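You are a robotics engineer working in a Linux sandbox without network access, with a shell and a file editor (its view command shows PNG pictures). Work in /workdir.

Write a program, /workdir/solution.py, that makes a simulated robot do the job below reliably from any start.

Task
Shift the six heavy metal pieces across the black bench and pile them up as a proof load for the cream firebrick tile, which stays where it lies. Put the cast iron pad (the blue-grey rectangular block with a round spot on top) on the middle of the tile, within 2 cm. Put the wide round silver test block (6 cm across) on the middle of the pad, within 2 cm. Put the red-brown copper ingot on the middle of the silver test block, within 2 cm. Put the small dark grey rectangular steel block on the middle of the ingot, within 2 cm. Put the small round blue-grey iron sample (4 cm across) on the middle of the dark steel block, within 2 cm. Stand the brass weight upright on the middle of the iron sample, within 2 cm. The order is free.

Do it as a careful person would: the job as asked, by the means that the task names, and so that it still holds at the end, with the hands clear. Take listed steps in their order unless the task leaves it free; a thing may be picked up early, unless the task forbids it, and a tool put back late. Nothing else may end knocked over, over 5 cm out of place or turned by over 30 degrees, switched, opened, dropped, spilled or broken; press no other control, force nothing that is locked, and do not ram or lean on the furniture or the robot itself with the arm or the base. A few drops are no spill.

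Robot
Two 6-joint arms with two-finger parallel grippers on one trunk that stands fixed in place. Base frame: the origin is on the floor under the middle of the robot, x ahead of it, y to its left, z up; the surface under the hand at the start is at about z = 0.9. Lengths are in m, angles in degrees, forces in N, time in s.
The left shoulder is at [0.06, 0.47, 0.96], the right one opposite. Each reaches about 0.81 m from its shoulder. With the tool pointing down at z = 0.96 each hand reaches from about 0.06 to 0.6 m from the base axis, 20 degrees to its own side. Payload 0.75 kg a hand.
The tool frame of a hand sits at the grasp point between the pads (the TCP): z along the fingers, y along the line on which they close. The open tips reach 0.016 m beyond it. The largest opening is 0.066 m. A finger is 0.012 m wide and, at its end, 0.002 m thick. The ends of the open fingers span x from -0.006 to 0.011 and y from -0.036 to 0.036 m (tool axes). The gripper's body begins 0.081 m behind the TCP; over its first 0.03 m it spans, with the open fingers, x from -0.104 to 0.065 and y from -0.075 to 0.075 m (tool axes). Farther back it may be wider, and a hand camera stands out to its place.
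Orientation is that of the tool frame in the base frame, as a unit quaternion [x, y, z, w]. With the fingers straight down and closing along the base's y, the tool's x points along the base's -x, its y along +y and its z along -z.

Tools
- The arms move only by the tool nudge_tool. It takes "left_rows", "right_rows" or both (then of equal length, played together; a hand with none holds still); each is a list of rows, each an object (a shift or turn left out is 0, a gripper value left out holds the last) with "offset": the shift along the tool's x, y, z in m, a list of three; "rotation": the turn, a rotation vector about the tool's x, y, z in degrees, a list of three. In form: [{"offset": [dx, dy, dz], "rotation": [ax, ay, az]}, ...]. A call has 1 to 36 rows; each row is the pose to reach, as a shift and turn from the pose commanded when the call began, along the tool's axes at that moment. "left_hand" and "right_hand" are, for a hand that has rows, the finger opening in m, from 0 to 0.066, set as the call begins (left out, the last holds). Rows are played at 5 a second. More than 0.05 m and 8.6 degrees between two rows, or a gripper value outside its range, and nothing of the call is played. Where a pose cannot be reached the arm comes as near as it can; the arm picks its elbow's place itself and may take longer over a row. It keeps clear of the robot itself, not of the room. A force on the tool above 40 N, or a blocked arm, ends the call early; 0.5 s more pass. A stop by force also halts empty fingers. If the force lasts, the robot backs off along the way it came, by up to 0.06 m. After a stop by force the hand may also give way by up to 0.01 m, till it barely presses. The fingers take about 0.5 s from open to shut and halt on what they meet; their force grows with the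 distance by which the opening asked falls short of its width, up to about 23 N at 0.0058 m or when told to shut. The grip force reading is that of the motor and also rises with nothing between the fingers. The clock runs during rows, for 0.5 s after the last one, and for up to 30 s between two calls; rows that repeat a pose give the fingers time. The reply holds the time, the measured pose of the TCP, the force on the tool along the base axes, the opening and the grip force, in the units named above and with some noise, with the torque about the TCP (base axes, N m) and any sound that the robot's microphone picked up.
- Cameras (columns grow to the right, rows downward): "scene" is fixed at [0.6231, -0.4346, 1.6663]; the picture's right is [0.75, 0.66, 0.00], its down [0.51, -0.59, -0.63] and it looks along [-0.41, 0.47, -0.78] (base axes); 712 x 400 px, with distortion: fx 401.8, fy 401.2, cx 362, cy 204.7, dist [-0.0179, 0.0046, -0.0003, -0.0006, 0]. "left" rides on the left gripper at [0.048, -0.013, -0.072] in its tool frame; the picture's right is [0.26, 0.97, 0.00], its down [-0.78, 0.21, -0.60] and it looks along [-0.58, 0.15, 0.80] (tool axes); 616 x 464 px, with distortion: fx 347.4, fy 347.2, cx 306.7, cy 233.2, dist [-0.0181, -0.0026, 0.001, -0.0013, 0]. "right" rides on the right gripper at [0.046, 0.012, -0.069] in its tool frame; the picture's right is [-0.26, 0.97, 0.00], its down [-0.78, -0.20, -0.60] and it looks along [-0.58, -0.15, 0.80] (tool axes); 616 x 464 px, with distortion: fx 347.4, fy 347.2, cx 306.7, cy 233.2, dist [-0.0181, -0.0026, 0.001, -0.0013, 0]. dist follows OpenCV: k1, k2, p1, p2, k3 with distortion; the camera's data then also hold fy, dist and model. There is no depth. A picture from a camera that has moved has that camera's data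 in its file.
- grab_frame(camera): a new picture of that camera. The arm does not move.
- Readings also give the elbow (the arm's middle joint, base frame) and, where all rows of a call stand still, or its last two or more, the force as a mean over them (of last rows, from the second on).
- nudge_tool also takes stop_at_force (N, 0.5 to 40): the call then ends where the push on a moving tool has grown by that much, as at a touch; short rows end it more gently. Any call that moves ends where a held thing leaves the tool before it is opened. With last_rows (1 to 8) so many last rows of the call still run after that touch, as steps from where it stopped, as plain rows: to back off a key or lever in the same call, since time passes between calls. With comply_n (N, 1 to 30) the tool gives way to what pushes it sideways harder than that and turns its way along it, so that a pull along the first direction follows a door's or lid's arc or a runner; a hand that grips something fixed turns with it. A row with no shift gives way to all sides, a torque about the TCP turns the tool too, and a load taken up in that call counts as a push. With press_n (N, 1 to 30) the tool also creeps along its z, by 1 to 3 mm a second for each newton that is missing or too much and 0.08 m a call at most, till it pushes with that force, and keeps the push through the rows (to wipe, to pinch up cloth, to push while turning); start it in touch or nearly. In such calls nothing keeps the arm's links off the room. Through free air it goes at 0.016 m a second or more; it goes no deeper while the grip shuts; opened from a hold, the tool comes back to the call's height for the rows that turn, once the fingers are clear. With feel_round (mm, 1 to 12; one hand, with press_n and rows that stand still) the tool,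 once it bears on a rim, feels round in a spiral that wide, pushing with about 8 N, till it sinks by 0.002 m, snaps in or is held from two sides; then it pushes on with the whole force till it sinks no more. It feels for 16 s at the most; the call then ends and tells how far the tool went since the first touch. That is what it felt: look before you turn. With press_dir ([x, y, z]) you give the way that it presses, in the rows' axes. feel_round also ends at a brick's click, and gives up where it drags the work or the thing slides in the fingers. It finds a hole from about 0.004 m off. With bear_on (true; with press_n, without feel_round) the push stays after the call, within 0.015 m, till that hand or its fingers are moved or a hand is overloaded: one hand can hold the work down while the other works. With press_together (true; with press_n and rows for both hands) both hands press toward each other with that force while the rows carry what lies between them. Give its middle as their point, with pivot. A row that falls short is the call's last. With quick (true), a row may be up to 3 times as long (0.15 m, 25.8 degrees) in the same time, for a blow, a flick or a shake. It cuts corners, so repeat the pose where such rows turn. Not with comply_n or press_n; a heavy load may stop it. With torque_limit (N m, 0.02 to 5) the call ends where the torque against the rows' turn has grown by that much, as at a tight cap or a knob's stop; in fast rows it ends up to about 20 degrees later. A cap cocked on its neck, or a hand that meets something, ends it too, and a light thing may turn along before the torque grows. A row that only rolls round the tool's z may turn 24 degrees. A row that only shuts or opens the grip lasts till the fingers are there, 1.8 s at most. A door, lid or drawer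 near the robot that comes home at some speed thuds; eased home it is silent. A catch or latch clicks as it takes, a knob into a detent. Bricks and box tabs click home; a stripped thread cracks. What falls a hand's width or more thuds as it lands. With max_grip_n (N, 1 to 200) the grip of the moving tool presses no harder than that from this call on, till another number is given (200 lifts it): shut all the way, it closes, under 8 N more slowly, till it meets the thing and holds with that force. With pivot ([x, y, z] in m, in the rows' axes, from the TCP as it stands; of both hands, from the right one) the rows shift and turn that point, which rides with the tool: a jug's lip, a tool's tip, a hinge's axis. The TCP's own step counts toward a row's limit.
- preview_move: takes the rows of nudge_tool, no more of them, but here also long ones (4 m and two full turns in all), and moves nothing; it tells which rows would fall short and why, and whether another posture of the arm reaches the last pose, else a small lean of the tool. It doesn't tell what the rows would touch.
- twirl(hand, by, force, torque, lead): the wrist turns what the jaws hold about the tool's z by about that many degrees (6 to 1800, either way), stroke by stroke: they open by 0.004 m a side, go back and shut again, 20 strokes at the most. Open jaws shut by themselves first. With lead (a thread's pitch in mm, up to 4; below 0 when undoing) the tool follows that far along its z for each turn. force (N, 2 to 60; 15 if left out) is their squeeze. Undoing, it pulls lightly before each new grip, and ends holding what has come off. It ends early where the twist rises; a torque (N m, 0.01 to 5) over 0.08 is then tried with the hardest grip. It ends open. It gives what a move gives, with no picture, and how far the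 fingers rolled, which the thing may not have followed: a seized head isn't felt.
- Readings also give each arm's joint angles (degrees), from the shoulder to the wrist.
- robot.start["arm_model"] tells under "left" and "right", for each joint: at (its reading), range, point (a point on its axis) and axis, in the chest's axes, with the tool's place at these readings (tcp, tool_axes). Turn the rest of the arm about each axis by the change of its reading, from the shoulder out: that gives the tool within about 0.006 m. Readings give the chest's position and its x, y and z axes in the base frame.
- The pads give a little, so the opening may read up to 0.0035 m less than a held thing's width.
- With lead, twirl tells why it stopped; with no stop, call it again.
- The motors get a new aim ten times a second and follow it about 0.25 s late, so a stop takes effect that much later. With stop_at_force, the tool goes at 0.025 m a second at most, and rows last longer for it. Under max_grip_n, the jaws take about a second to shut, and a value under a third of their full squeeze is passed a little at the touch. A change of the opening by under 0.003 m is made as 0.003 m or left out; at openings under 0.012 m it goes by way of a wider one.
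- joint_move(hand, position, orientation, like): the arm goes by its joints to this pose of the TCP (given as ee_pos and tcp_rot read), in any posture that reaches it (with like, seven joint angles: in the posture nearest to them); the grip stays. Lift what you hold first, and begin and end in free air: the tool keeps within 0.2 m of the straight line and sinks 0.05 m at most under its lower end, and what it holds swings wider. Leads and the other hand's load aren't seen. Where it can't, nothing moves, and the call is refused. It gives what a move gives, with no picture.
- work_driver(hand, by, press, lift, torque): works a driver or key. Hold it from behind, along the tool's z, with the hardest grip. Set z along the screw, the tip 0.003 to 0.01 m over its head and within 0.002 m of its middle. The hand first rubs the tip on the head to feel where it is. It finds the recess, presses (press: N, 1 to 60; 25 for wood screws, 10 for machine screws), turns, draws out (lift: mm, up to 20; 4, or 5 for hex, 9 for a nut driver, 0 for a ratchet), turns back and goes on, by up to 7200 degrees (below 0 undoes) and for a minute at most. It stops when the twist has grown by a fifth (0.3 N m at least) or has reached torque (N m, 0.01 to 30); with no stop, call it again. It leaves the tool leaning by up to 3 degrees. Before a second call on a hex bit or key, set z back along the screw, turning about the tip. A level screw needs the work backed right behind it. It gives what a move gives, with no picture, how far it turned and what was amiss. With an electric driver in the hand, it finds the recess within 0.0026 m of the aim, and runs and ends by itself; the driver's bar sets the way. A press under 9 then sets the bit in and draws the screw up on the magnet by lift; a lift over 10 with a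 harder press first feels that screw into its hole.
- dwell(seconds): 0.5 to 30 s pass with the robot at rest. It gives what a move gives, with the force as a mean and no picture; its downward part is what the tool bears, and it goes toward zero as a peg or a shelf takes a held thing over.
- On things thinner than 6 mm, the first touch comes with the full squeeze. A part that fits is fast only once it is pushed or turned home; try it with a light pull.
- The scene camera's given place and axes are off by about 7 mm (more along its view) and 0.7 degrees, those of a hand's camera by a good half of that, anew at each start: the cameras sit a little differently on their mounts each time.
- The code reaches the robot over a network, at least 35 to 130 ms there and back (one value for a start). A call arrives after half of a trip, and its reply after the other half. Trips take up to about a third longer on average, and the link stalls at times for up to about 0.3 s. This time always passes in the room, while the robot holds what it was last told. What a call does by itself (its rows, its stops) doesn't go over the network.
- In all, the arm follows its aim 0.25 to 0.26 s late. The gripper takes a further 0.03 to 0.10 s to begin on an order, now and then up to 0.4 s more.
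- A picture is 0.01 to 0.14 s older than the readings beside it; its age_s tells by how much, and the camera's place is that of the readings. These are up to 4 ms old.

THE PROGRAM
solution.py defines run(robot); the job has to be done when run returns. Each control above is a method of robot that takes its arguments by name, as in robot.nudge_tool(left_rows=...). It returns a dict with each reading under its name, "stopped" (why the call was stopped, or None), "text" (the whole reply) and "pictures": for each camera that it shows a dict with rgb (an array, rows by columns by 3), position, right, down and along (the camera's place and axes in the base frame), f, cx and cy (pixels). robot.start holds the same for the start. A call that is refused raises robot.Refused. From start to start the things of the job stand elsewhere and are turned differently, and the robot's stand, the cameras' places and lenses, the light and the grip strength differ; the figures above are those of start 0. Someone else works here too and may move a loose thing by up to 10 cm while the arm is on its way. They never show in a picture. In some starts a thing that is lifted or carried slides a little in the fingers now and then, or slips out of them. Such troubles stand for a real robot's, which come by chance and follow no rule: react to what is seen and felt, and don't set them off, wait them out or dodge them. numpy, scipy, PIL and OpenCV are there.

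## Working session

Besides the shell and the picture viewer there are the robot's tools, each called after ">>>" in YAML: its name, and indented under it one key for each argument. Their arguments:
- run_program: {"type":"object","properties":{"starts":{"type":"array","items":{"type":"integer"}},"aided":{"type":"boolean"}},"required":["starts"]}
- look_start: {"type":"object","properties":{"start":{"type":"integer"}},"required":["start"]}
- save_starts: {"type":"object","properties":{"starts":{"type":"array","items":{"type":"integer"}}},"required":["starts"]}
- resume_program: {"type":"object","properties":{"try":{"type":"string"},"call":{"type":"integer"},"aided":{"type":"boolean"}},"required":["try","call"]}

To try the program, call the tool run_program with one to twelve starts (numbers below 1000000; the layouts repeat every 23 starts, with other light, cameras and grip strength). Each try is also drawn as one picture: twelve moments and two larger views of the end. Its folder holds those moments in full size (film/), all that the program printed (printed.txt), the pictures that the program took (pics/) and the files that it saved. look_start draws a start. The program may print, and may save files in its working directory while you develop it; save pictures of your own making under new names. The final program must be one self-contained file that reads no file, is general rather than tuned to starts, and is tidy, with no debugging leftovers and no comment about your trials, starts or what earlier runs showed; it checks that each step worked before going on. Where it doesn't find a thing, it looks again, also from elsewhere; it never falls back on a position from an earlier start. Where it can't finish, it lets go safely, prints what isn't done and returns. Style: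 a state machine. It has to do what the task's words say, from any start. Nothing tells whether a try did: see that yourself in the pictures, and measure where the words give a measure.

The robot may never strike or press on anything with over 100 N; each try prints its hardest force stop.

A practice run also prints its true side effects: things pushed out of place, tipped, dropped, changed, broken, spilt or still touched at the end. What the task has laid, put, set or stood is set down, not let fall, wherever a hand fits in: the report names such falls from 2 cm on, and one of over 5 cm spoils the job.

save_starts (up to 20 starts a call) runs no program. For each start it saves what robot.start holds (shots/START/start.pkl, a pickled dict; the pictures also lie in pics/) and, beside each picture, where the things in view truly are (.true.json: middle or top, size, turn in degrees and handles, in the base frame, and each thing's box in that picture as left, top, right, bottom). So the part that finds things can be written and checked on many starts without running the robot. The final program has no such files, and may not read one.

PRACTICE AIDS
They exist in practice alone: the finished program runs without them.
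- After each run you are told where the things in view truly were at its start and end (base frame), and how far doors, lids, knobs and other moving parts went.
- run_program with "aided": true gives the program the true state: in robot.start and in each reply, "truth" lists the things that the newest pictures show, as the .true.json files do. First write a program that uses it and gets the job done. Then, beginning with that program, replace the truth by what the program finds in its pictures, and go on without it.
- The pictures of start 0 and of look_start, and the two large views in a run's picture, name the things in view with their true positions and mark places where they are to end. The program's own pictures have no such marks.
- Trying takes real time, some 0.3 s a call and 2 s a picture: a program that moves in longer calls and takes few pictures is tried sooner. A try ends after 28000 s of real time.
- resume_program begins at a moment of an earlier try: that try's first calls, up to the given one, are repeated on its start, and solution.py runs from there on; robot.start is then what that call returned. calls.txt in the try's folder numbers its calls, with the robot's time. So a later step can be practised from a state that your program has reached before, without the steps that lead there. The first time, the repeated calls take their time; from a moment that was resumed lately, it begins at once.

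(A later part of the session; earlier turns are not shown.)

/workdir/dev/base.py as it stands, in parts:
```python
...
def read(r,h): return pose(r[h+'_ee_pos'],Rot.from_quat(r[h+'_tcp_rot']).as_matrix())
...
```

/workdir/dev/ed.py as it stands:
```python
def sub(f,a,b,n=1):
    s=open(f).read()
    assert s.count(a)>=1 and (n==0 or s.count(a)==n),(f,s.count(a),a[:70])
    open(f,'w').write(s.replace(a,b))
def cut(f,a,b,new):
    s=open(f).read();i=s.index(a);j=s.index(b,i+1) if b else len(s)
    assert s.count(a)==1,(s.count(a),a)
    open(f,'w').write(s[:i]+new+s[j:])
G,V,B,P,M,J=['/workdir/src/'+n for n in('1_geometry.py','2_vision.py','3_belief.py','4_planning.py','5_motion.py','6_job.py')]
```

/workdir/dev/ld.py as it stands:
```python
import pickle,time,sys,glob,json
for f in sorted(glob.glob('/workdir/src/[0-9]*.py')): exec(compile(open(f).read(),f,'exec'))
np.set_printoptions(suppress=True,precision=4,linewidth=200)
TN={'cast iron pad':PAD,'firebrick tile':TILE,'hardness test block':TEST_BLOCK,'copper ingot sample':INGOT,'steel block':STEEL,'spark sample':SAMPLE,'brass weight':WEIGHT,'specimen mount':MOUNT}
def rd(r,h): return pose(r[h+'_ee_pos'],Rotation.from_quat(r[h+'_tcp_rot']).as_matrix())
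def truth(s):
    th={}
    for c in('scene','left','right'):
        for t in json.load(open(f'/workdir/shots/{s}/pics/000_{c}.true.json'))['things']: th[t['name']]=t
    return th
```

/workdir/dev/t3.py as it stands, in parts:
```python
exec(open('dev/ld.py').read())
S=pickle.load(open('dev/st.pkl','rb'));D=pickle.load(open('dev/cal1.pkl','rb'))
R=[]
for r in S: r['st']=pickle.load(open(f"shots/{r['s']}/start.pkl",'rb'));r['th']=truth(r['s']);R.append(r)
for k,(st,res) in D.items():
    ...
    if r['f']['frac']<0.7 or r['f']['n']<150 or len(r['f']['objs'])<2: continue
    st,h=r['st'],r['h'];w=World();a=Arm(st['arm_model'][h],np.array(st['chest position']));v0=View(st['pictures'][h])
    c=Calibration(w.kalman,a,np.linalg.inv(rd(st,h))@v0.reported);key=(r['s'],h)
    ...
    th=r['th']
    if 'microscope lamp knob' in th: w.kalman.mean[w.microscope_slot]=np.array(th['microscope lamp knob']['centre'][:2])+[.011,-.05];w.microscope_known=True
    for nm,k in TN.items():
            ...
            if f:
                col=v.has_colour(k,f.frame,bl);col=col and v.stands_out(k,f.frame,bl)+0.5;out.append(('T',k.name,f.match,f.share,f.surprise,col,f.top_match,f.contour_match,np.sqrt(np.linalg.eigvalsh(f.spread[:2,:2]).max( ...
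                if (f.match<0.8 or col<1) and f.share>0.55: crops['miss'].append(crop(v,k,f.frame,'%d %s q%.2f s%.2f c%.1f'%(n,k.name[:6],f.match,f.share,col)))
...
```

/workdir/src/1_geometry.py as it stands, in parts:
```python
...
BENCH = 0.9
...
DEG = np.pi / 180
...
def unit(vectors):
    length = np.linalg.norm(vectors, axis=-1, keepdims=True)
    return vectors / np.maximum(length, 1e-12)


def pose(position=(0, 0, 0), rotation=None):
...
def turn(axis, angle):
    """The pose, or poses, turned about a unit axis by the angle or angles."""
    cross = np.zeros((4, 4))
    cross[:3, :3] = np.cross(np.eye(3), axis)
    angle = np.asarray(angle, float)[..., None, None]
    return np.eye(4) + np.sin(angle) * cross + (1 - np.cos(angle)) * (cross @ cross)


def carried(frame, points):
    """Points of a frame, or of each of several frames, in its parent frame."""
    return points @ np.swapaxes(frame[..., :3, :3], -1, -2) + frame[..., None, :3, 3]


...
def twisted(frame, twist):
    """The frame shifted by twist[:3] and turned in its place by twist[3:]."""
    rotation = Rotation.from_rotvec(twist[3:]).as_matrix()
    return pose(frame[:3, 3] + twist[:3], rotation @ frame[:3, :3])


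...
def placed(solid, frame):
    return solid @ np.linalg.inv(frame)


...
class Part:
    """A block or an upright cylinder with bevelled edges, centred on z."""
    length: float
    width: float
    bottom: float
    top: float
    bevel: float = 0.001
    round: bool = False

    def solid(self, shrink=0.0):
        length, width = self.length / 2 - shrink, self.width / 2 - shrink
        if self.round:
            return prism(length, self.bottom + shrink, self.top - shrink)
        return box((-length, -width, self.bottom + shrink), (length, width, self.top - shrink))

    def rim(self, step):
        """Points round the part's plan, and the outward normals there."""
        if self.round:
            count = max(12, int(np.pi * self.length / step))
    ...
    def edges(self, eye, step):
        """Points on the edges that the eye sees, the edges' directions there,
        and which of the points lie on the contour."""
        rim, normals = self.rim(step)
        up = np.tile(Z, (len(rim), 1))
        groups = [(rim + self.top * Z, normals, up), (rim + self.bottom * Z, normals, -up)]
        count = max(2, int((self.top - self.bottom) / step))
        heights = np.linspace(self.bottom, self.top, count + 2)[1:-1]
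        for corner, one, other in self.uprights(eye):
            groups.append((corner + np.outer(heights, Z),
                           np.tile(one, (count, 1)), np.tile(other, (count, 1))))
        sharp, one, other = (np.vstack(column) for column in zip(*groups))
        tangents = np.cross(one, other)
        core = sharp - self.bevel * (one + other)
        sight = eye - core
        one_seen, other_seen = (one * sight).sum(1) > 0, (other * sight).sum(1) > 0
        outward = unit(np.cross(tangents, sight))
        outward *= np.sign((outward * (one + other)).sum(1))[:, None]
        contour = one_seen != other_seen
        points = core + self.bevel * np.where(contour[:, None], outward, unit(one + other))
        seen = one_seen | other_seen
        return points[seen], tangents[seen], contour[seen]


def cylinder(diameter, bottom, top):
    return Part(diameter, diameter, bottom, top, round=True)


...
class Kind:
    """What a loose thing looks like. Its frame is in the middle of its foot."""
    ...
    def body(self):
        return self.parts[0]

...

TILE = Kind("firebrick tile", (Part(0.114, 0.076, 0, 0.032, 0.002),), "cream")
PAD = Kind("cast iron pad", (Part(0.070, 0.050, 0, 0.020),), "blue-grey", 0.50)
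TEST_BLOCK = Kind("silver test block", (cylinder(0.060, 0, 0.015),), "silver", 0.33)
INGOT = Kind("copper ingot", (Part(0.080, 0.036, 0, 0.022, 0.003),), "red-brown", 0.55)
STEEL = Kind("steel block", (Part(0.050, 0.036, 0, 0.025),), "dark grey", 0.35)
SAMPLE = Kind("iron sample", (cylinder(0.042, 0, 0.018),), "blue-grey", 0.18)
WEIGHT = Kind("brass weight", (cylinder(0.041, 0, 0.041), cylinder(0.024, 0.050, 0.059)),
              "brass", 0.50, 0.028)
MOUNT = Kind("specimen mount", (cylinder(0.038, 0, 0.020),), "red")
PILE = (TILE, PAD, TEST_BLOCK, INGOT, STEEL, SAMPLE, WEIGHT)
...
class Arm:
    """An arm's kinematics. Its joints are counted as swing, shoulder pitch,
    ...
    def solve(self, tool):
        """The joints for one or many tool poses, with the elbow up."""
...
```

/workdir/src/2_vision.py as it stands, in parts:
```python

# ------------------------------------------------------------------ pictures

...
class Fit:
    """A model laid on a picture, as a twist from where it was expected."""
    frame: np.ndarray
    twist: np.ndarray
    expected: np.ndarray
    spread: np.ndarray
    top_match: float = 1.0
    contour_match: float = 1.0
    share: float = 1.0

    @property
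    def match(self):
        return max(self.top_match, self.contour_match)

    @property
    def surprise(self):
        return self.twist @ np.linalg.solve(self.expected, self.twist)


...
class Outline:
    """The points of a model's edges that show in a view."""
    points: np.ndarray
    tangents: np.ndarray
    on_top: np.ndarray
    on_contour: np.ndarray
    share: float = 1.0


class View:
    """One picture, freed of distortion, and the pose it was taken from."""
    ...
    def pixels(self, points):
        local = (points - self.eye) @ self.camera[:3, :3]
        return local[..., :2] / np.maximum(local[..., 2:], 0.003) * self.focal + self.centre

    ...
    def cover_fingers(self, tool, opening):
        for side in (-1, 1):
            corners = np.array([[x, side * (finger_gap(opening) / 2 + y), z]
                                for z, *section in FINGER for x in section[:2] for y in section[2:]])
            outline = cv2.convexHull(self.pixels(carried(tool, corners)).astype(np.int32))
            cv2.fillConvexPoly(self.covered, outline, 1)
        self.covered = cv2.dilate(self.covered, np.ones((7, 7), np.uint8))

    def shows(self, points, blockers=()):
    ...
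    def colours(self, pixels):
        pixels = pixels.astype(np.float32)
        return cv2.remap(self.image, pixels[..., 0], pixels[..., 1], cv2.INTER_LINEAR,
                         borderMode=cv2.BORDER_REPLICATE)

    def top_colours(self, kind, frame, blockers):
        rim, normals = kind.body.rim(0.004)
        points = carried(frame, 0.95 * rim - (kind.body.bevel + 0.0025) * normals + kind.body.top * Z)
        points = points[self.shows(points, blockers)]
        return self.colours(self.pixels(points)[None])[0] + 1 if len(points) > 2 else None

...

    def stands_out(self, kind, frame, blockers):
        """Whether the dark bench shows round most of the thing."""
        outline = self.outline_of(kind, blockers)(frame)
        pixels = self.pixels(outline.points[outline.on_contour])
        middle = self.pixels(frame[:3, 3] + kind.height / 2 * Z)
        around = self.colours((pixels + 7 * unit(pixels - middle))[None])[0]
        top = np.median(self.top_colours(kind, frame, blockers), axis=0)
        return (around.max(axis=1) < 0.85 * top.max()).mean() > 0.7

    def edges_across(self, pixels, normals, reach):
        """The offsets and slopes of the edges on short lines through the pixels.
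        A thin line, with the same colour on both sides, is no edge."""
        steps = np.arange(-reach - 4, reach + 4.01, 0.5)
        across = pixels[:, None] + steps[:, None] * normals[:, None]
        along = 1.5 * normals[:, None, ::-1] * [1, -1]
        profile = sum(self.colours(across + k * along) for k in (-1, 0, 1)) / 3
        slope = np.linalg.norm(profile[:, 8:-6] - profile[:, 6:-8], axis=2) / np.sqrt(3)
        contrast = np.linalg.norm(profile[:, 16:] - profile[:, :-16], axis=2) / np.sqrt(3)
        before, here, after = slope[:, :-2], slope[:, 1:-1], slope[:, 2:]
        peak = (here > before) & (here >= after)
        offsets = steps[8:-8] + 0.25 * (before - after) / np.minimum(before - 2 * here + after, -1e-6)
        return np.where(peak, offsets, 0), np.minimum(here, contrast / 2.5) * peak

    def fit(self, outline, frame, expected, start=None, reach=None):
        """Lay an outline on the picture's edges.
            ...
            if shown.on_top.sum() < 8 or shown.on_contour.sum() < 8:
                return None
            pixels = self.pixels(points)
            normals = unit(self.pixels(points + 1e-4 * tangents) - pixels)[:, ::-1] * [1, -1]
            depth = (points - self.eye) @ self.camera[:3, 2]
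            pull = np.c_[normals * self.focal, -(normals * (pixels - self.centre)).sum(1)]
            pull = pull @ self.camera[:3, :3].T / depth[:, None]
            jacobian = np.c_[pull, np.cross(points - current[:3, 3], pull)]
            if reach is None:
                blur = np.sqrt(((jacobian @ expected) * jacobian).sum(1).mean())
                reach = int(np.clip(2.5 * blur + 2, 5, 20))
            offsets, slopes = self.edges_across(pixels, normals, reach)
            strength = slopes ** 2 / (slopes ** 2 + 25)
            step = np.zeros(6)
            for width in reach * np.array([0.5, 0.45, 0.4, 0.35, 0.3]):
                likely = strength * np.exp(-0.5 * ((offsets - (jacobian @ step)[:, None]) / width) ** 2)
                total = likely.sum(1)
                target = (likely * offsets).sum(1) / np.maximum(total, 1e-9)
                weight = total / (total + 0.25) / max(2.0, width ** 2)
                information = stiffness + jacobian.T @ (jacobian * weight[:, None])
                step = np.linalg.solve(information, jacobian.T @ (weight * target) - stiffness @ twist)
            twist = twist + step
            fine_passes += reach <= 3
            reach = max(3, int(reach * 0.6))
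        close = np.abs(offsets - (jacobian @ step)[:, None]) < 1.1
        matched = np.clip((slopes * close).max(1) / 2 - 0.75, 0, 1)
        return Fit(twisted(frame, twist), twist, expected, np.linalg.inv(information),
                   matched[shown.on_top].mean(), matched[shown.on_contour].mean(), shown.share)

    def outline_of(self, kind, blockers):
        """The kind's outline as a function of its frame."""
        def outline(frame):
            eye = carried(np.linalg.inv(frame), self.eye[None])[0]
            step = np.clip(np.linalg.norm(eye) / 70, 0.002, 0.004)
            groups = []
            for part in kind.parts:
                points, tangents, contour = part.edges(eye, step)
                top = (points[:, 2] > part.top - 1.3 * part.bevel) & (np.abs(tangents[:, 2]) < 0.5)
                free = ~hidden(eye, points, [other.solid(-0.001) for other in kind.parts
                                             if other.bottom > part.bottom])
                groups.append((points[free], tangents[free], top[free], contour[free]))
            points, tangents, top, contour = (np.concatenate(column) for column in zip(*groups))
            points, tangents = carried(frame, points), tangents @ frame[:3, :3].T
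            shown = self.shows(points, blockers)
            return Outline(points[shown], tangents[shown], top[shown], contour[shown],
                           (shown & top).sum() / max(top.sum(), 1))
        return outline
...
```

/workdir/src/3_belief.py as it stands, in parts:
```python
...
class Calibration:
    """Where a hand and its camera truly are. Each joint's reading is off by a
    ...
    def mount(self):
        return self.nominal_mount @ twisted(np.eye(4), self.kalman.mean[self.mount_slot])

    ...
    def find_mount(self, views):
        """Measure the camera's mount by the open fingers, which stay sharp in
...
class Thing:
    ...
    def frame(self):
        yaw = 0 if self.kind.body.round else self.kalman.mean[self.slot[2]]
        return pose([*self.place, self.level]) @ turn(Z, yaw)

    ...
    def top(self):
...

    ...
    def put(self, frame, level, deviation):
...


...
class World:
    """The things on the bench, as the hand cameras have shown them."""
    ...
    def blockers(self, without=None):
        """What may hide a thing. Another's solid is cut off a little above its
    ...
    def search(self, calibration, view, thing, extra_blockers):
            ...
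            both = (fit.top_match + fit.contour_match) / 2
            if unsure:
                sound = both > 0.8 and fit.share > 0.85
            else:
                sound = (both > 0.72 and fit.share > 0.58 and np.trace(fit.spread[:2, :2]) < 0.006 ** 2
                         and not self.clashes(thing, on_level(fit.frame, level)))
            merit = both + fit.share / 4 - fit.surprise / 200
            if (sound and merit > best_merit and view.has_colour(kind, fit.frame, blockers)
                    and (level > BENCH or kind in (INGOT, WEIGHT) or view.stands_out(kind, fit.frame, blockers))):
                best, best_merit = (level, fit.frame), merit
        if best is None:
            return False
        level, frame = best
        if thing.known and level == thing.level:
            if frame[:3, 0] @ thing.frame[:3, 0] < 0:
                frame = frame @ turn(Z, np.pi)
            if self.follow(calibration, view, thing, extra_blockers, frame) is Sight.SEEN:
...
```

```bash
cd /workdir; cat > dev/t5.py <<'E'
exec(open('dev/ld.py').read())
S=pickle.load(open('dev/st.pkl','rb'));D=pickle.load(open('dev/cal1.pkl','rb'))
R=[]
for r in S: r['st']=pickle.load(open(f"shots/{r['s']}/start.pkl",'rb'));r['th']=truth(r['s']);R.append(r)
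for k,(st,res) in D.items():
    for r in res: r['st']=st;r['th']=truth(int(k[9:]));r['s']=int(k[9:]);R.append(r)
mounts={};data=[]
for n,r in enumerate(R):
    if r['f']['frac']<0.7 or r['f']['n']<150 or len(r['f']['objs'])<3: continue
    st,h=r['st'],r['h'];w=World();a=Arm(st['arm_model'][h],np.array(st['chest position']));v0=View(st['pictures'][h])
    c=Calibration(w.kalman,a,np.linalg.inv(rd(st,h))@v0.reported);key=(r['s'],h)
    if key not in mounts: c.find_mount([View(x['pic']) for x in R if x['s']==r['s'] and x['h']==h][:8]);mounts[key]=c.mount()
    v=View(r['pic']);v.camera=r['T'];v.cover_fingers(v.camera@np.linalg.inv(mounts[key]),0.066)
    th=r['th']
    if 'microscope lamp knob' in th: w.kalman.mean[w.microscope_slot]=np.array(th['microscope lamp knob']['centre'][:2])+[.011,-.05];w.microscope_known=True
    for nm,k in TN.items():
        if nm in th: w.things[k].put(pose(th[nm]['centre'])@turn(Z,th[nm]['yaw']*DEG),BENCH,0.001)
    for k,t in w.things.items():
        if not t.known or np.linalg.norm(t.frame[:3,3]-v.eye)>0.3: continue
        o=v.outline_of(k,w.blockers(t))(t.frame)
        if o.share<0.5: continue
        px=v.pixels(o.points);nn=unit(v.pixels(o.points+1e-4*o.tangents)-px)[:,::-1]*[1,-1]
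        loc=carried(np.linalg.inv(t.frame),o.points)
        ctr=np.where(o.on_contour[:,None],v.pixels(t.frame[:3,3]+k.height/2*Z),v.pixels(t.frame[:3,3]+np.outer(np.where(o.on_top,loc[:,2],0),Z)))
        nn*=np.sign(((px-ctr)*nn).sum(1))[:,None]
        off,sl=v.edges_across(px,nn,5);i=sl.argmax(1);ar=np.arange(len(i));mm=off[ar,i]*((o.points-v.eye)@v.camera[:3,2])/v.focal[0]*1e3
        vert=abs(o.tangents[:,2])>0.5
        for nm,m in(('topC',o.on_top&o.on_contour),('topcrease',o.on_top&~o.on_contour),('bottom',~o.on_top&~vert),('vertC',vert&o.on_contour)):
            for lv,mm2 in(('',loc[:,2]<0.045),('knob',loc[:,2]>=0.045)):
                ok=m&mm2&(sl[ar,i]>3)
                if (m&mm2).sum()>4: data.append((k.name,nm+lv,np.median(mm[ok]) if ok.sum()>3 else np.nan,ok.sum()/(m&mm2).sum()))
for k in TN.values():
    o=k.name[:10].ljust(11)
    for nm in sorted(set(d[1] for d in data if d[0]==k.name)):
        x=np.array([d[2:] for d in data if d[:2]==(k.name,nm)]);q=np.nanpercentile(x[:,0],[16,50,84]);o+=' %s %.2f±%.2f(%.0f%%)'%(nm,q[1],(q[2]-q[0])/2,x[:,1].mean()*100)
    print(o)
E
time python dev/t5.py
```

```text
cast iron   bottom -0.62±0.37(98%) topC -0.04±0.05(100%) topcrease 0.14±0.45(100%) vertC -0.62±0.24(99%)
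firebrick   bottom -0.10±0.14(100%) topC 0.03±0.04(100%) topcrease 0.76±0.64(78%) vertC -0.22±0.24(100%)
silver tes  bottom -0.30±0.30(91%) topC -0.08±0.10(100%) topcrease 0.40±0.22(100%) vertC -0.33±0.15(100%)
copper ing  bottom -1.15±0.26(91%) topC -0.04±0.09(100%) topcrease 0.65±0.40(100%) vertC -0.77±0.28(94%)
steel bloc  bottom -0.20±1.77(56%) topC 0.02±0.07(100%) topcrease 0.09±0.10(100%) vertC -0.37±0.64(73%)
iron sampl  bottom -1.82±0.19(90%) topC 0.32±0.12(100%) topcrease 0.22±0.12(100%) vertC -0.37±0.23(100%)
brass weig  bottom -0.15±0.07(96%) bottomknob 0.54±0.48(87%) topC -0.35±0.09(100%) topCknob 0.45±0.00(100%) topcrease 0.05±0.08(100%) topcreaseknob 0.59±0.12(100%) vertC -0.29±0.05(99%)
specimen m  bottom -0.21±0.20(100%) topC -0.22±0.17(100%) topcrease 0.51±0.26(100%) vertC -0.08±0.15(100%)
real	0m24.349s
user	0m24.382s
sys	0m1.369s
```

```bash
cd /workdir; cat > dev/t6.py <<'E'
exec(open('dev/ld.py').read())
D=pickle.load(open('dev/cal1.pkl','rb'));rows=[]
for nm in('cast iron pad','copper ingot sample','spark sample','brass weight'):
    k=TN[nm];c=[]
    for key,(st,res) in D.items():
        t=truth(int(key[9:])).get(nm)
        for r in res:
            if t and nm in r['f']['objs'] and r['f']['frac']>0.75:
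                fr=pose([*t['centre'][:2],BENCH])@turn(Z,t['yaw']*DEG);d=r['T'][:3,3]-fr[:3,3];el=d[2]/np.linalg.norm(d)
                v=View(r['pic']);v.camera=r['T'];px=v.pixels(fr[:3,3])
                if 50<px[0]<560 and 50<px[1]<400 and (px[1]<140 or 250<px[0]<380): c.append((np.linalg.norm(d)*(1+2*max(0,el-0.7)),v,fr))
    c.sort(key=lambda e:e[0])
    for _,v,fr in c[:2]:
        o=v.outline_of(k,[])(fr);uv=v.pixels(o.points);m=(uv.min(0)+uv.max(0))/2;h=np.ptp(uv,axis=0).max()*0.6;s=200/h
        im=cv2.warpAffine(np.clip(255*(v.image[...,::-1]/255)**0.7,0,255).astype(np.uint8),np.array([[s,0,200-s*m[0]],[0,s,200-s*m[1]]]),(400,400),flags=cv2.INTER_CUBIC)
        for p in (uv-m)*s+200: cv2.circle(im,tuple(np.round(p).astype(int)),1,(0,255,0),-1)
        rows.append(im)
cv2.imwrite('dev/m1.png',np.vstack([np.hstack(rows[:4]),np.hstack(rows[4:])]))
E
python dev/t6.py
```

```text
(no output)
```

View /workdir/dev/m1.png

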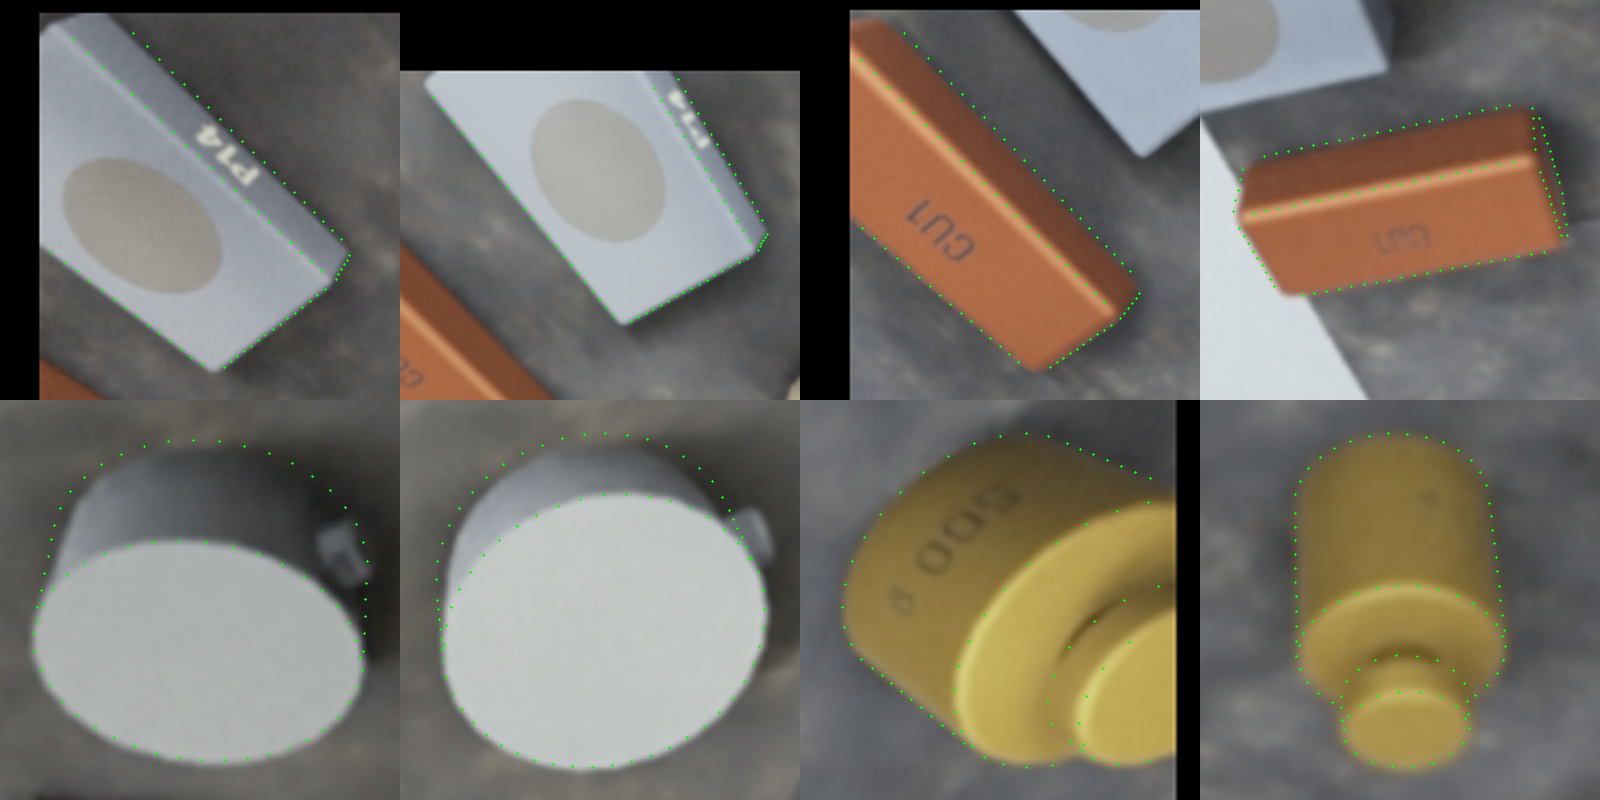

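```bash
cd /workdir; python - <<'E'
import sys;sys.path.insert(0,'dev')
from ed import *
sub(G,'''    """A block or an upright cylinder with bevelled edges, centred on z."""''','''    """A block or an upright cylinder, centred on z. Its edges are rounded by
    the bevel; the rim of its foot lies the taper inside that of its top."""''')
sub(G,'''    round: bool = False

''','''    round: bool = False
    taper: float = 0.0

''')
sub(G,'''        tangents = np.cross(one, other)
''','''        sharp[:, :2] *= 1 - 2 * self.taper / self.length * (self.top - sharp[:, 2:]) / (self.top - self.bottom)
        tangents = np.cross(one, other)
''')
sub(G,'''def cylinder(diameter, bottom, top):
    return Part(diameter, diameter, bottom, top, round=True)''','''def cylinder(diameter, bottom, top, bevel, taper=0.0):
    return Part(diameter, diameter, bottom, top, bevel, True, taper)''')
sub(G,"cylinder(0.060, 0, 0.015)","cylinder(0.060, 0, 0.015, 0.001)");sub(G,"cylinder(0.042, 0, 0.018)","cylinder(0.042, 0, 0.018, 0.0003, 0.002)")
sub(G,"cylinder(0.041, 0, 0.041), cylinder(0.024, 0.050, 0.059)","cylinder(0.041, 0, 0.041, 0.0015), cylinder(0.025, 0.050, 0.059, 0.0015)");sub(G,"cylinder(0.038, 0, 0.020)","cylinder(0.038, 0, 0.020, 0.001)")
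E
cat > dev/t7.py <<'E'
src=open('dev/t5.py').read();exec(src[:src.index('mounts={}')])
import dataclasses as dc
mounts={};V=[]
for n,r in enumerate(R):
    if r['f']['frac']<0.7 or r['f']['n']<150 or len(r['f']['objs'])<3: continue
    st,h=r['st'],r['h'];w=World();a=Arm(st['arm_model'][h],np.array(st['chest position']));v0=View(st['pictures'][h])
    c=Calibration(w.kalman,a,np.linalg.inv(rd(st,h))@v0.reported);key=(r['s'],h)
    if key not in mounts: c.find_mount([View(x['pic']) for x in R if x['s']==r['s'] and x['h']==h][:8]);mounts[key]=c.mount()
    v=View(r['pic']);v.camera=r['T'];v.cover_fingers(v.camera@np.linalg.inv(mounts[key]),0.066);th=r['th']
    if 'microscope lamp knob' in th: w.kalman.mean[w.microscope_slot]=np.array(th['microscope lamp knob']['centre'][:2])+[.011,-.05];w.microscope_known=True
    for nm,k in TN.items():
        if nm in th: w.things[k].put(pose(th[nm]['centre'])@turn(Z,th[nm]['yaw']*DEG),BENCH,0.001)
    V.append((v,w))
parts={(k,i):p for k in TN.values() for i,p in enumerate(k.parts)}
names=[(key,f) for key,p in parts.items() for f in(['bevel']+(['taper'] if key[0] in(SAMPLE,INGOT) else [])+(['length','top'] if key[0] in(WEIGHT,SAMPLE) else []))]
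def mod(p,f,d):
    q=dc.replace(p,**{f:getattr(p,f)+d});return dc.replace(q,width=q.length) if q.round else q
for it in range(4):
    N=len(names);A=np.eye(N)/0.002**2;b=np.zeros(N);keep=[]
    for v,w in V:
        Js=[];Jp=[];e=[]
        for (k,i),p in parts.items():
            t=w.things[k]
            if not t.known or np.linalg.norm(t.frame[:3,3]-v.eye)>0.35: continue
            eye=carried(np.linalg.inv(t.frame),v.eye[None])[0];P,T,C=p.edges(eye,0.003);W=carried(t.frame,P)
            ok=v.shows(W,w.blockers(t)+[placed(o.solid(-.001),t.frame) for j,o in enumerate(k.parts) if j!=i and (j>i or 1)][:(None if i==0 else -1 if len(k.parts)>1 else None)])&(C|(p.bevel<0.0011))
            if k is STEEL: ok&=P[:,2]>0.023
            if i==1: ok&=P[:,2]>0.056
            if ok.sum()<8: continue
            px=v.pixels(W);nn=unit(v.pixels(W+1e-4*T@t.frame[:3,:3].T)-px)[:,::-1]*[1,-1]
            off,sl=v.edges_across(px,nn,4);j=sl.argmax(1);ar=np.arange(len(j));ok&=sl[ar,j]>4
            J=np.stack([((v.pixels(carried(pose(v.eye)@twisted(np.eye(4),1e-6*x)@pose(-v.eye),W))-px)*nn).sum(1)/1e-6 for x in np.eye(6)],1)
            Q=np.zeros((len(P),N))
            for m,(key,f) in enumerate(names):
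                if key==(k,i):
                    P2=mod(p,f,1e-7).edges(eye,0.003)[0]
                    if len(P2)==len(P): Q[:,m]=((v.pixels(carried(t.frame,P2))-px)*nn).sum(1)/1e-7
            Js.append(J[ok]);Jp.append(Q[ok]);e.append(off[ar,j][ok])
        if not e: continue
        Js,Jp,e=map(np.concatenate,(Js,Jp,e));ww=1/(1+(e/(1.5 if it<2 else 1))**2)**2
        H=Js.T@(Js*ww[:,None])+np.eye(6)*1e3;Bm=Jp.T@(Js*ww[:,None]);g=Js.T@(ww*e)
        A+=Jp.T@(Jp*ww[:,None])-Bm@np.linalg.solve(H,Bm.T);b+=Jp.T@(ww*e)-Bm@np.linalg.solve(H,g);keep.append((v,H,g,Bm))
    d=np.linalg.solve(A,b)
    for (key,f),x in zip(names,d): parts[key]=mod(parts[key],f,x)
    for v,H,g,Bm in keep: v.camera=np.linalg.inv(pose(v.eye)@twisted(np.eye(4),np.linalg.solve(H,g-Bm.T@d))@pose(-v.eye))@v.camera
    if it>1: print([(key[0].name[:5],key[1],f,round(float(getattr(parts[key],f))*1e3,2)) for key,f in names])
E
time python dev/t7.py
```

```text
[('cast ', 0, 'bevel', 2.53), ('fireb', 0, 'bevel', 2.85), ('silve', 0, 'bevel', 1.71), ('coppe', 0, 'bevel', 4.65), ('coppe', 0, 'taper', 0.17), ('steel', 0, 'bevel', 0.76), ('iron ', 0, 'bevel', 0.52), ('iron ', 0, 'taper', 2.07), ('iron ', 0, 'length', 42.34), ('iron ', 0, 'top', 18.0), ('brass', 0, 'bevel', 0.13), ('brass', 0, 'length', 40.42), ('brass', 0, 'top', 39.7), ('brass', 1, 'bevel', 2.11), ('brass', 1, 'length', 24.7), ('brass', 1, 'top', 59.0), ('speci', 0, 'bevel', 1.76)]
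[('cast ', 0, 'bevel', 2.53), ('fireb', 0, 'bevel', 2.86), ('silve', 0, 'bevel', 1.73), ('coppe', 0, 'bevel', 4.66), ('coppe', 0, 'taper', 0.16), ('steel', 0, 'bevel', 0.76), ('iron ', 0, 'bevel', 0.51), ('iron ', 0, 'taper', 2.07), ('iron ', 0, 'length', 42.32), ('iron ', 0, 'top', 18.0), ('brass', 0, 'bevel', 0.14), ('brass', 0, 'length', 40.42), ('brass', 0, 'top', 39.71), ('brass', 1, 'bevel', 2.13), ('brass', 1, 'length', 24.75), ('brass', 1, 'top', 59.0), ('speci', 0, 'bevel', 1.76)]
real	0m33.080s
user	0m32.861s
sys	0m1.959s
```

```bash
cd /workdir; python - <<'E'
import sys;sys.path.insert(0,'dev')
from ed import *
cut(G,'TILE = Kind(','PILE = ','''TILE = Kind("firebrick tile", (Part(0.114, 0.076, 0, 0.032, 0.0029),), "cream")
PAD = Kind("cast iron pad", (Part(0.070, 0.050, 0, 0.020, 0.0025),), "blue-grey", 0.50)
TEST_BLOCK = Kind("silver test block", (cylinder(0.060, 0, 0.015, 0.0017),), "silver", 0.33)
INGOT = Kind("copper ingot", (Part(0.080, 0.036, 0, 0.022, 0.0046),), "red-brown", 0.55)
STEEL = Kind("steel block", (Part(0.050, 0.036, 0, 0.025, 0.0008),), "dark grey", 0.35)
SAMPLE = Kind("iron sample", (cylinder(0.0423, 0, 0.018, 0.0005, 0.0021),), "blue-grey", 0.18)
WEIGHT = Kind("brass weight", (cylinder(0.0405, 0, 0.0403, 0.0008), cylinder(0.0247, 0.050, 0.059, 0.0021)),
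              "brass", 0.50, 0.028)
MOUNT = Kind("specimen mount", (cylinder(0.038, 0, 0.020, 0.0018),), "red")
''')
sub(G,"    bevel: float = 0.001\n","    bevel: float\n")
sub(V,'''    """The points of a model's edges that show in a view."""''','''    """The points of a model's edges that show in a view. Off the contour a
    rounded edge may seem to lie anywhere within the slack."""''')
sub(V,'''    share: float = 1.0


class View''','''    share: float = 1.0
    slack: float = 0.0


class View''')
sub(V,'''            if reach is None:
                blur''','''            slack = ~shown.on_contour * shown.slack * self.focal[0] / depth
            if reach is None:
                blur''')
sub(V,"/ max(2.0, width ** 2)","/ (max(2.0, width ** 2) + 4 * slack ** 2)")
sub(V,'''        close = np.abs(offsets - (jacobian @ step)[:, None]) < 1.1
''','''        offsets, slopes = self.edges_across(pixels, normals, 6)
        close = np.abs(offsets - (jacobian @ step)[:, None]) < 1.1 + slack[:, None]
''')
sub(V,"(shown & top).sum() / max(top.sum(), 1))","(shown & top).sum() / max(top.sum(), 1), 0.5 * kind.body.bevel)")
cut(V,"    def stands_out","    def edges_across",'''    def stands_out(self, kind, frame, blockers, on_bench):
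        """Whether most of the thing's surround differs from its top. The bench is darker."""
        outline = self.outline_of(kind, blockers)(frame)
        pixels = self.pixels(outline.points[outline.on_contour])
        middle = self.pixels(frame[:3, 3] + kind.height / 2 * Z)
        around = self.colours((pixels + 7 * unit(pixels - middle))[None])[0]
        top = np.median(self.top_colours(kind, frame, blockers), axis=0)
        if on_bench and kind not in (INGOT, WEIGHT, MOUNT):
            return (around.max(axis=1) < 0.85 * top.max()).mean() > 0.7
        return (np.linalg.norm(around - top, axis=1) > 0.07 * np.linalg.norm(top)).mean() > 0.8

''')
sub(B,"(level > BENCH or kind in (INGOT, WEIGHT) or view.stands_out(kind, fit.frame, blockers))","view.stands_out(kind, fit.frame, blockers, level == BENCH)")
sub('dev/t3.py',"v.stands_out(k,f.frame,bl)","v.stands_out(k,f.frame,bl,True)",0)
E
python dev/t2.py 0 4 6 | cut -c1-230
```

```text
left True [ 2.2014  1.7305  7.7856 -0.2793 -3.036   0.3092] [0.6145 0.5941 0.5299 3.4973 3.4741 1.3949] 0.27
right True [ -1.2693  -0.3648 -14.7597   0.0928  -0.5952  -4.7351] [0.6467 0.6159 0.566  4.1452 4.21   2.0226] 0.26
r 0 ...S.... 1.7s corr 13.2 mm 2.55 deg
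r 1 .S...... 1.2s corr 10.6 mm 2.06 deg
r 2 SSSS...S 0.4s corr 2.4 mm 2.59 deg
r 3 SS.S..S. 0.2s corr 2.8 mm 1.19 deg
r 4 SSSS...S 0.2s corr 2.0 mm 0.37 deg
r 5 SSS....S 0.2s corr 0.7 mm 0.09 deg
[('cast ', [3.7, 7.4]), ('fireb', [2.2, 6.6]), ('silve', [0.7, 6.0]), ('coppe', [4.1, 8.2]), ('brass', [2.8, 9.5]), ('speci', [-1.7, 3.8])] [0.0019 0.0066 0.    ]
l 0 S...SS.. 0.6s corr 9.6 mm 3.02 deg
l 1 ..S.SS.S 0.1s corr 15.9 mm 2.18 deg
l 2 ..S.SS.. 0.1s corr 4.3 mm 0.30 deg
l 3 ..S.S... 0.1s corr 0.2 mm 0.23 deg
l 4 SSSSS... 0.1s corr 1.1 mm 0.46 deg
l 5 S.S.S... 0.1s corr 1.1 mm 0.30 deg
[('cast ', [6.8, 0.7]), ('fireb', [6.7, 0.8]), ('silve', [6.9, 0.6]), ('coppe', [7.3, 0.5]), ('steel', [7.1, 0.8]), ('iron ', [7.2, 0.8]), ('brass', [6.9, 0.9]), ('speci', [7.1, 0.7])] [0.0088 0.0009 0.    ]
left True [-0.8986 -2.056   2.8292  1.9881 -0.0068 -0.2243] [0.6289 0.603  0.5379 3.7152 3.7204 1.5041] 0.27
right True [-0.5846  0.6515 -4.989  -1.2444 -2.355  -0.0938] [0.6393 0.6148 0.5511 3.902  3.8843 1.6678] 0.24
r 0 ........ 1.5s corr 0.0 mm 0.00 deg
r 1 ...S.... 1.7s corr 1.0 mm 0.86 deg
r 2 ...S..S. 1.9s corr 6.5 mm 2.08 deg
r 3 SSSSSSS. 0.6s corr 2.0 mm 0.68 deg
r 4 SSSSSSS. 0.1s corr 3.4 mm 0.73 deg
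r 5 SS.S..S. 0.1s corr 5.1 mm 0.47 deg
[('cast ', [-9.6, 5.9]), ('fireb', [-11.6, 5.8]), ('silve', [-13.1, 5.3]), ('coppe', [-9.5, 6.7]), ('steel', [-14.1, 3.7]), ('iron ', [-15.4, 3.5]), ('brass', [-11.2, 8.0]), ('speci', [-16.0, 2.8])] [-0.0137  0.0052  0.    ]
l 0 ........ 1.1s corr 0.0 mm 0.00 deg
l 1 S....... 0.5s corr 8.1 mm 1.18 deg
l 2 SSS.SS.. 0.1s corr 1.4 mm 0.57 deg
l 3 ..S.S... 0.1s corr 2.4 mm 0.45 deg
l 4 S.S.SS.. 0.1s corr 1.4 mm 0.16 deg
l 5 S.S.SS.. 0.1s corr 0.4 mm 0.12 deg
l 12 SSSSSS.S 0.1s corr 2.9 mm 0.24 deg
[('cast ', [-4.0, -2.4]), ('fireb', [-2.5, -2.1]), ('silve', [-1.5, -1.8]), ('coppe', [-3.4, -3.3]), ('steel', [-0.5, -1.4]), ('iron ', [0.5, -1.5]), ('brass', [-2.5, -3.8]), ('speci', [1.1, -1.7])] [ 0.0014 -0.0019  0.    ]
left True [-1.5331 -2.7402 -1.7894  1.3104 -2.6816 -5.1338] [0.6353 0.6095 0.5458 3.8405 3.8381 1.5924] 0.25
right True [ 0.2372 -1.0394 -7.5314  0.9983 -3.0097  3.873 ] [0.6407 0.6159 0.5556 3.9652 3.9404 1.701 ] 0.25
r 0 ...S.... 1.5s corr 3.5 mm 1.70 deg
r 1 .SS.SS.. 1.2s corr 1.0 mm 1.34 deg
r 2 .S.S..S. 0.3s corr 2.3 mm 0.97 deg
r 3 SSSSSS.. 0.3s corr 2.0 mm 0.34 deg
r 4 SSSSSSS. 0.1s corr 1.1 mm 0.27 deg
r 5 SS.S..S. 0.1s corr 1.1 mm 0.06 deg
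r 10 SSSSS.S. 0.1s corr 2.1 mm 0.25 deg
[('cast ', [-1.2, -3.7]), ('fireb', [-0.8, -3.6]), ('silve', [-0.7, -4.2]), ('coppe', [-1.2, -4.1]), ('steel', [-0.7, -5.8]), ('iron ', [-0.2, -4.9]), ('brass', [-2.0, -4.1]), ('speci', [-0.7, -6.3])] [ 0.001  -0.0044  0.    ]
l 0 ..S..... 0.9s corr 4.0 mm 2.28 deg
l 1 ........ 1.3s corr 0.0 mm 0.00 deg
l 2 ........ 1.3s corr 0.0 mm 0.00 deg
l 3 ........ 1.1s corr 0.0 mm 0.00 deg
l 4 S....... 0.5s corr 3.4 mm 1.22 deg
l 5 SSS..S.. 0.1s corr 2.2 mm 0.24 deg
[('cast ', [-2.7, 1.2]), ('fireb', [-3.3, 0.8]), ('silve', [-3.9, 1.0]), ('coppe', [-2.7, 1.5]), ('steel', [-4.1, 0.9]), ('iron ', [-4.4, 1.1]), ('brass', [-3.8, 2.1]), ('speci', [-4.7, 1.3])] [-0.0023  0.0014  0.    ]
```

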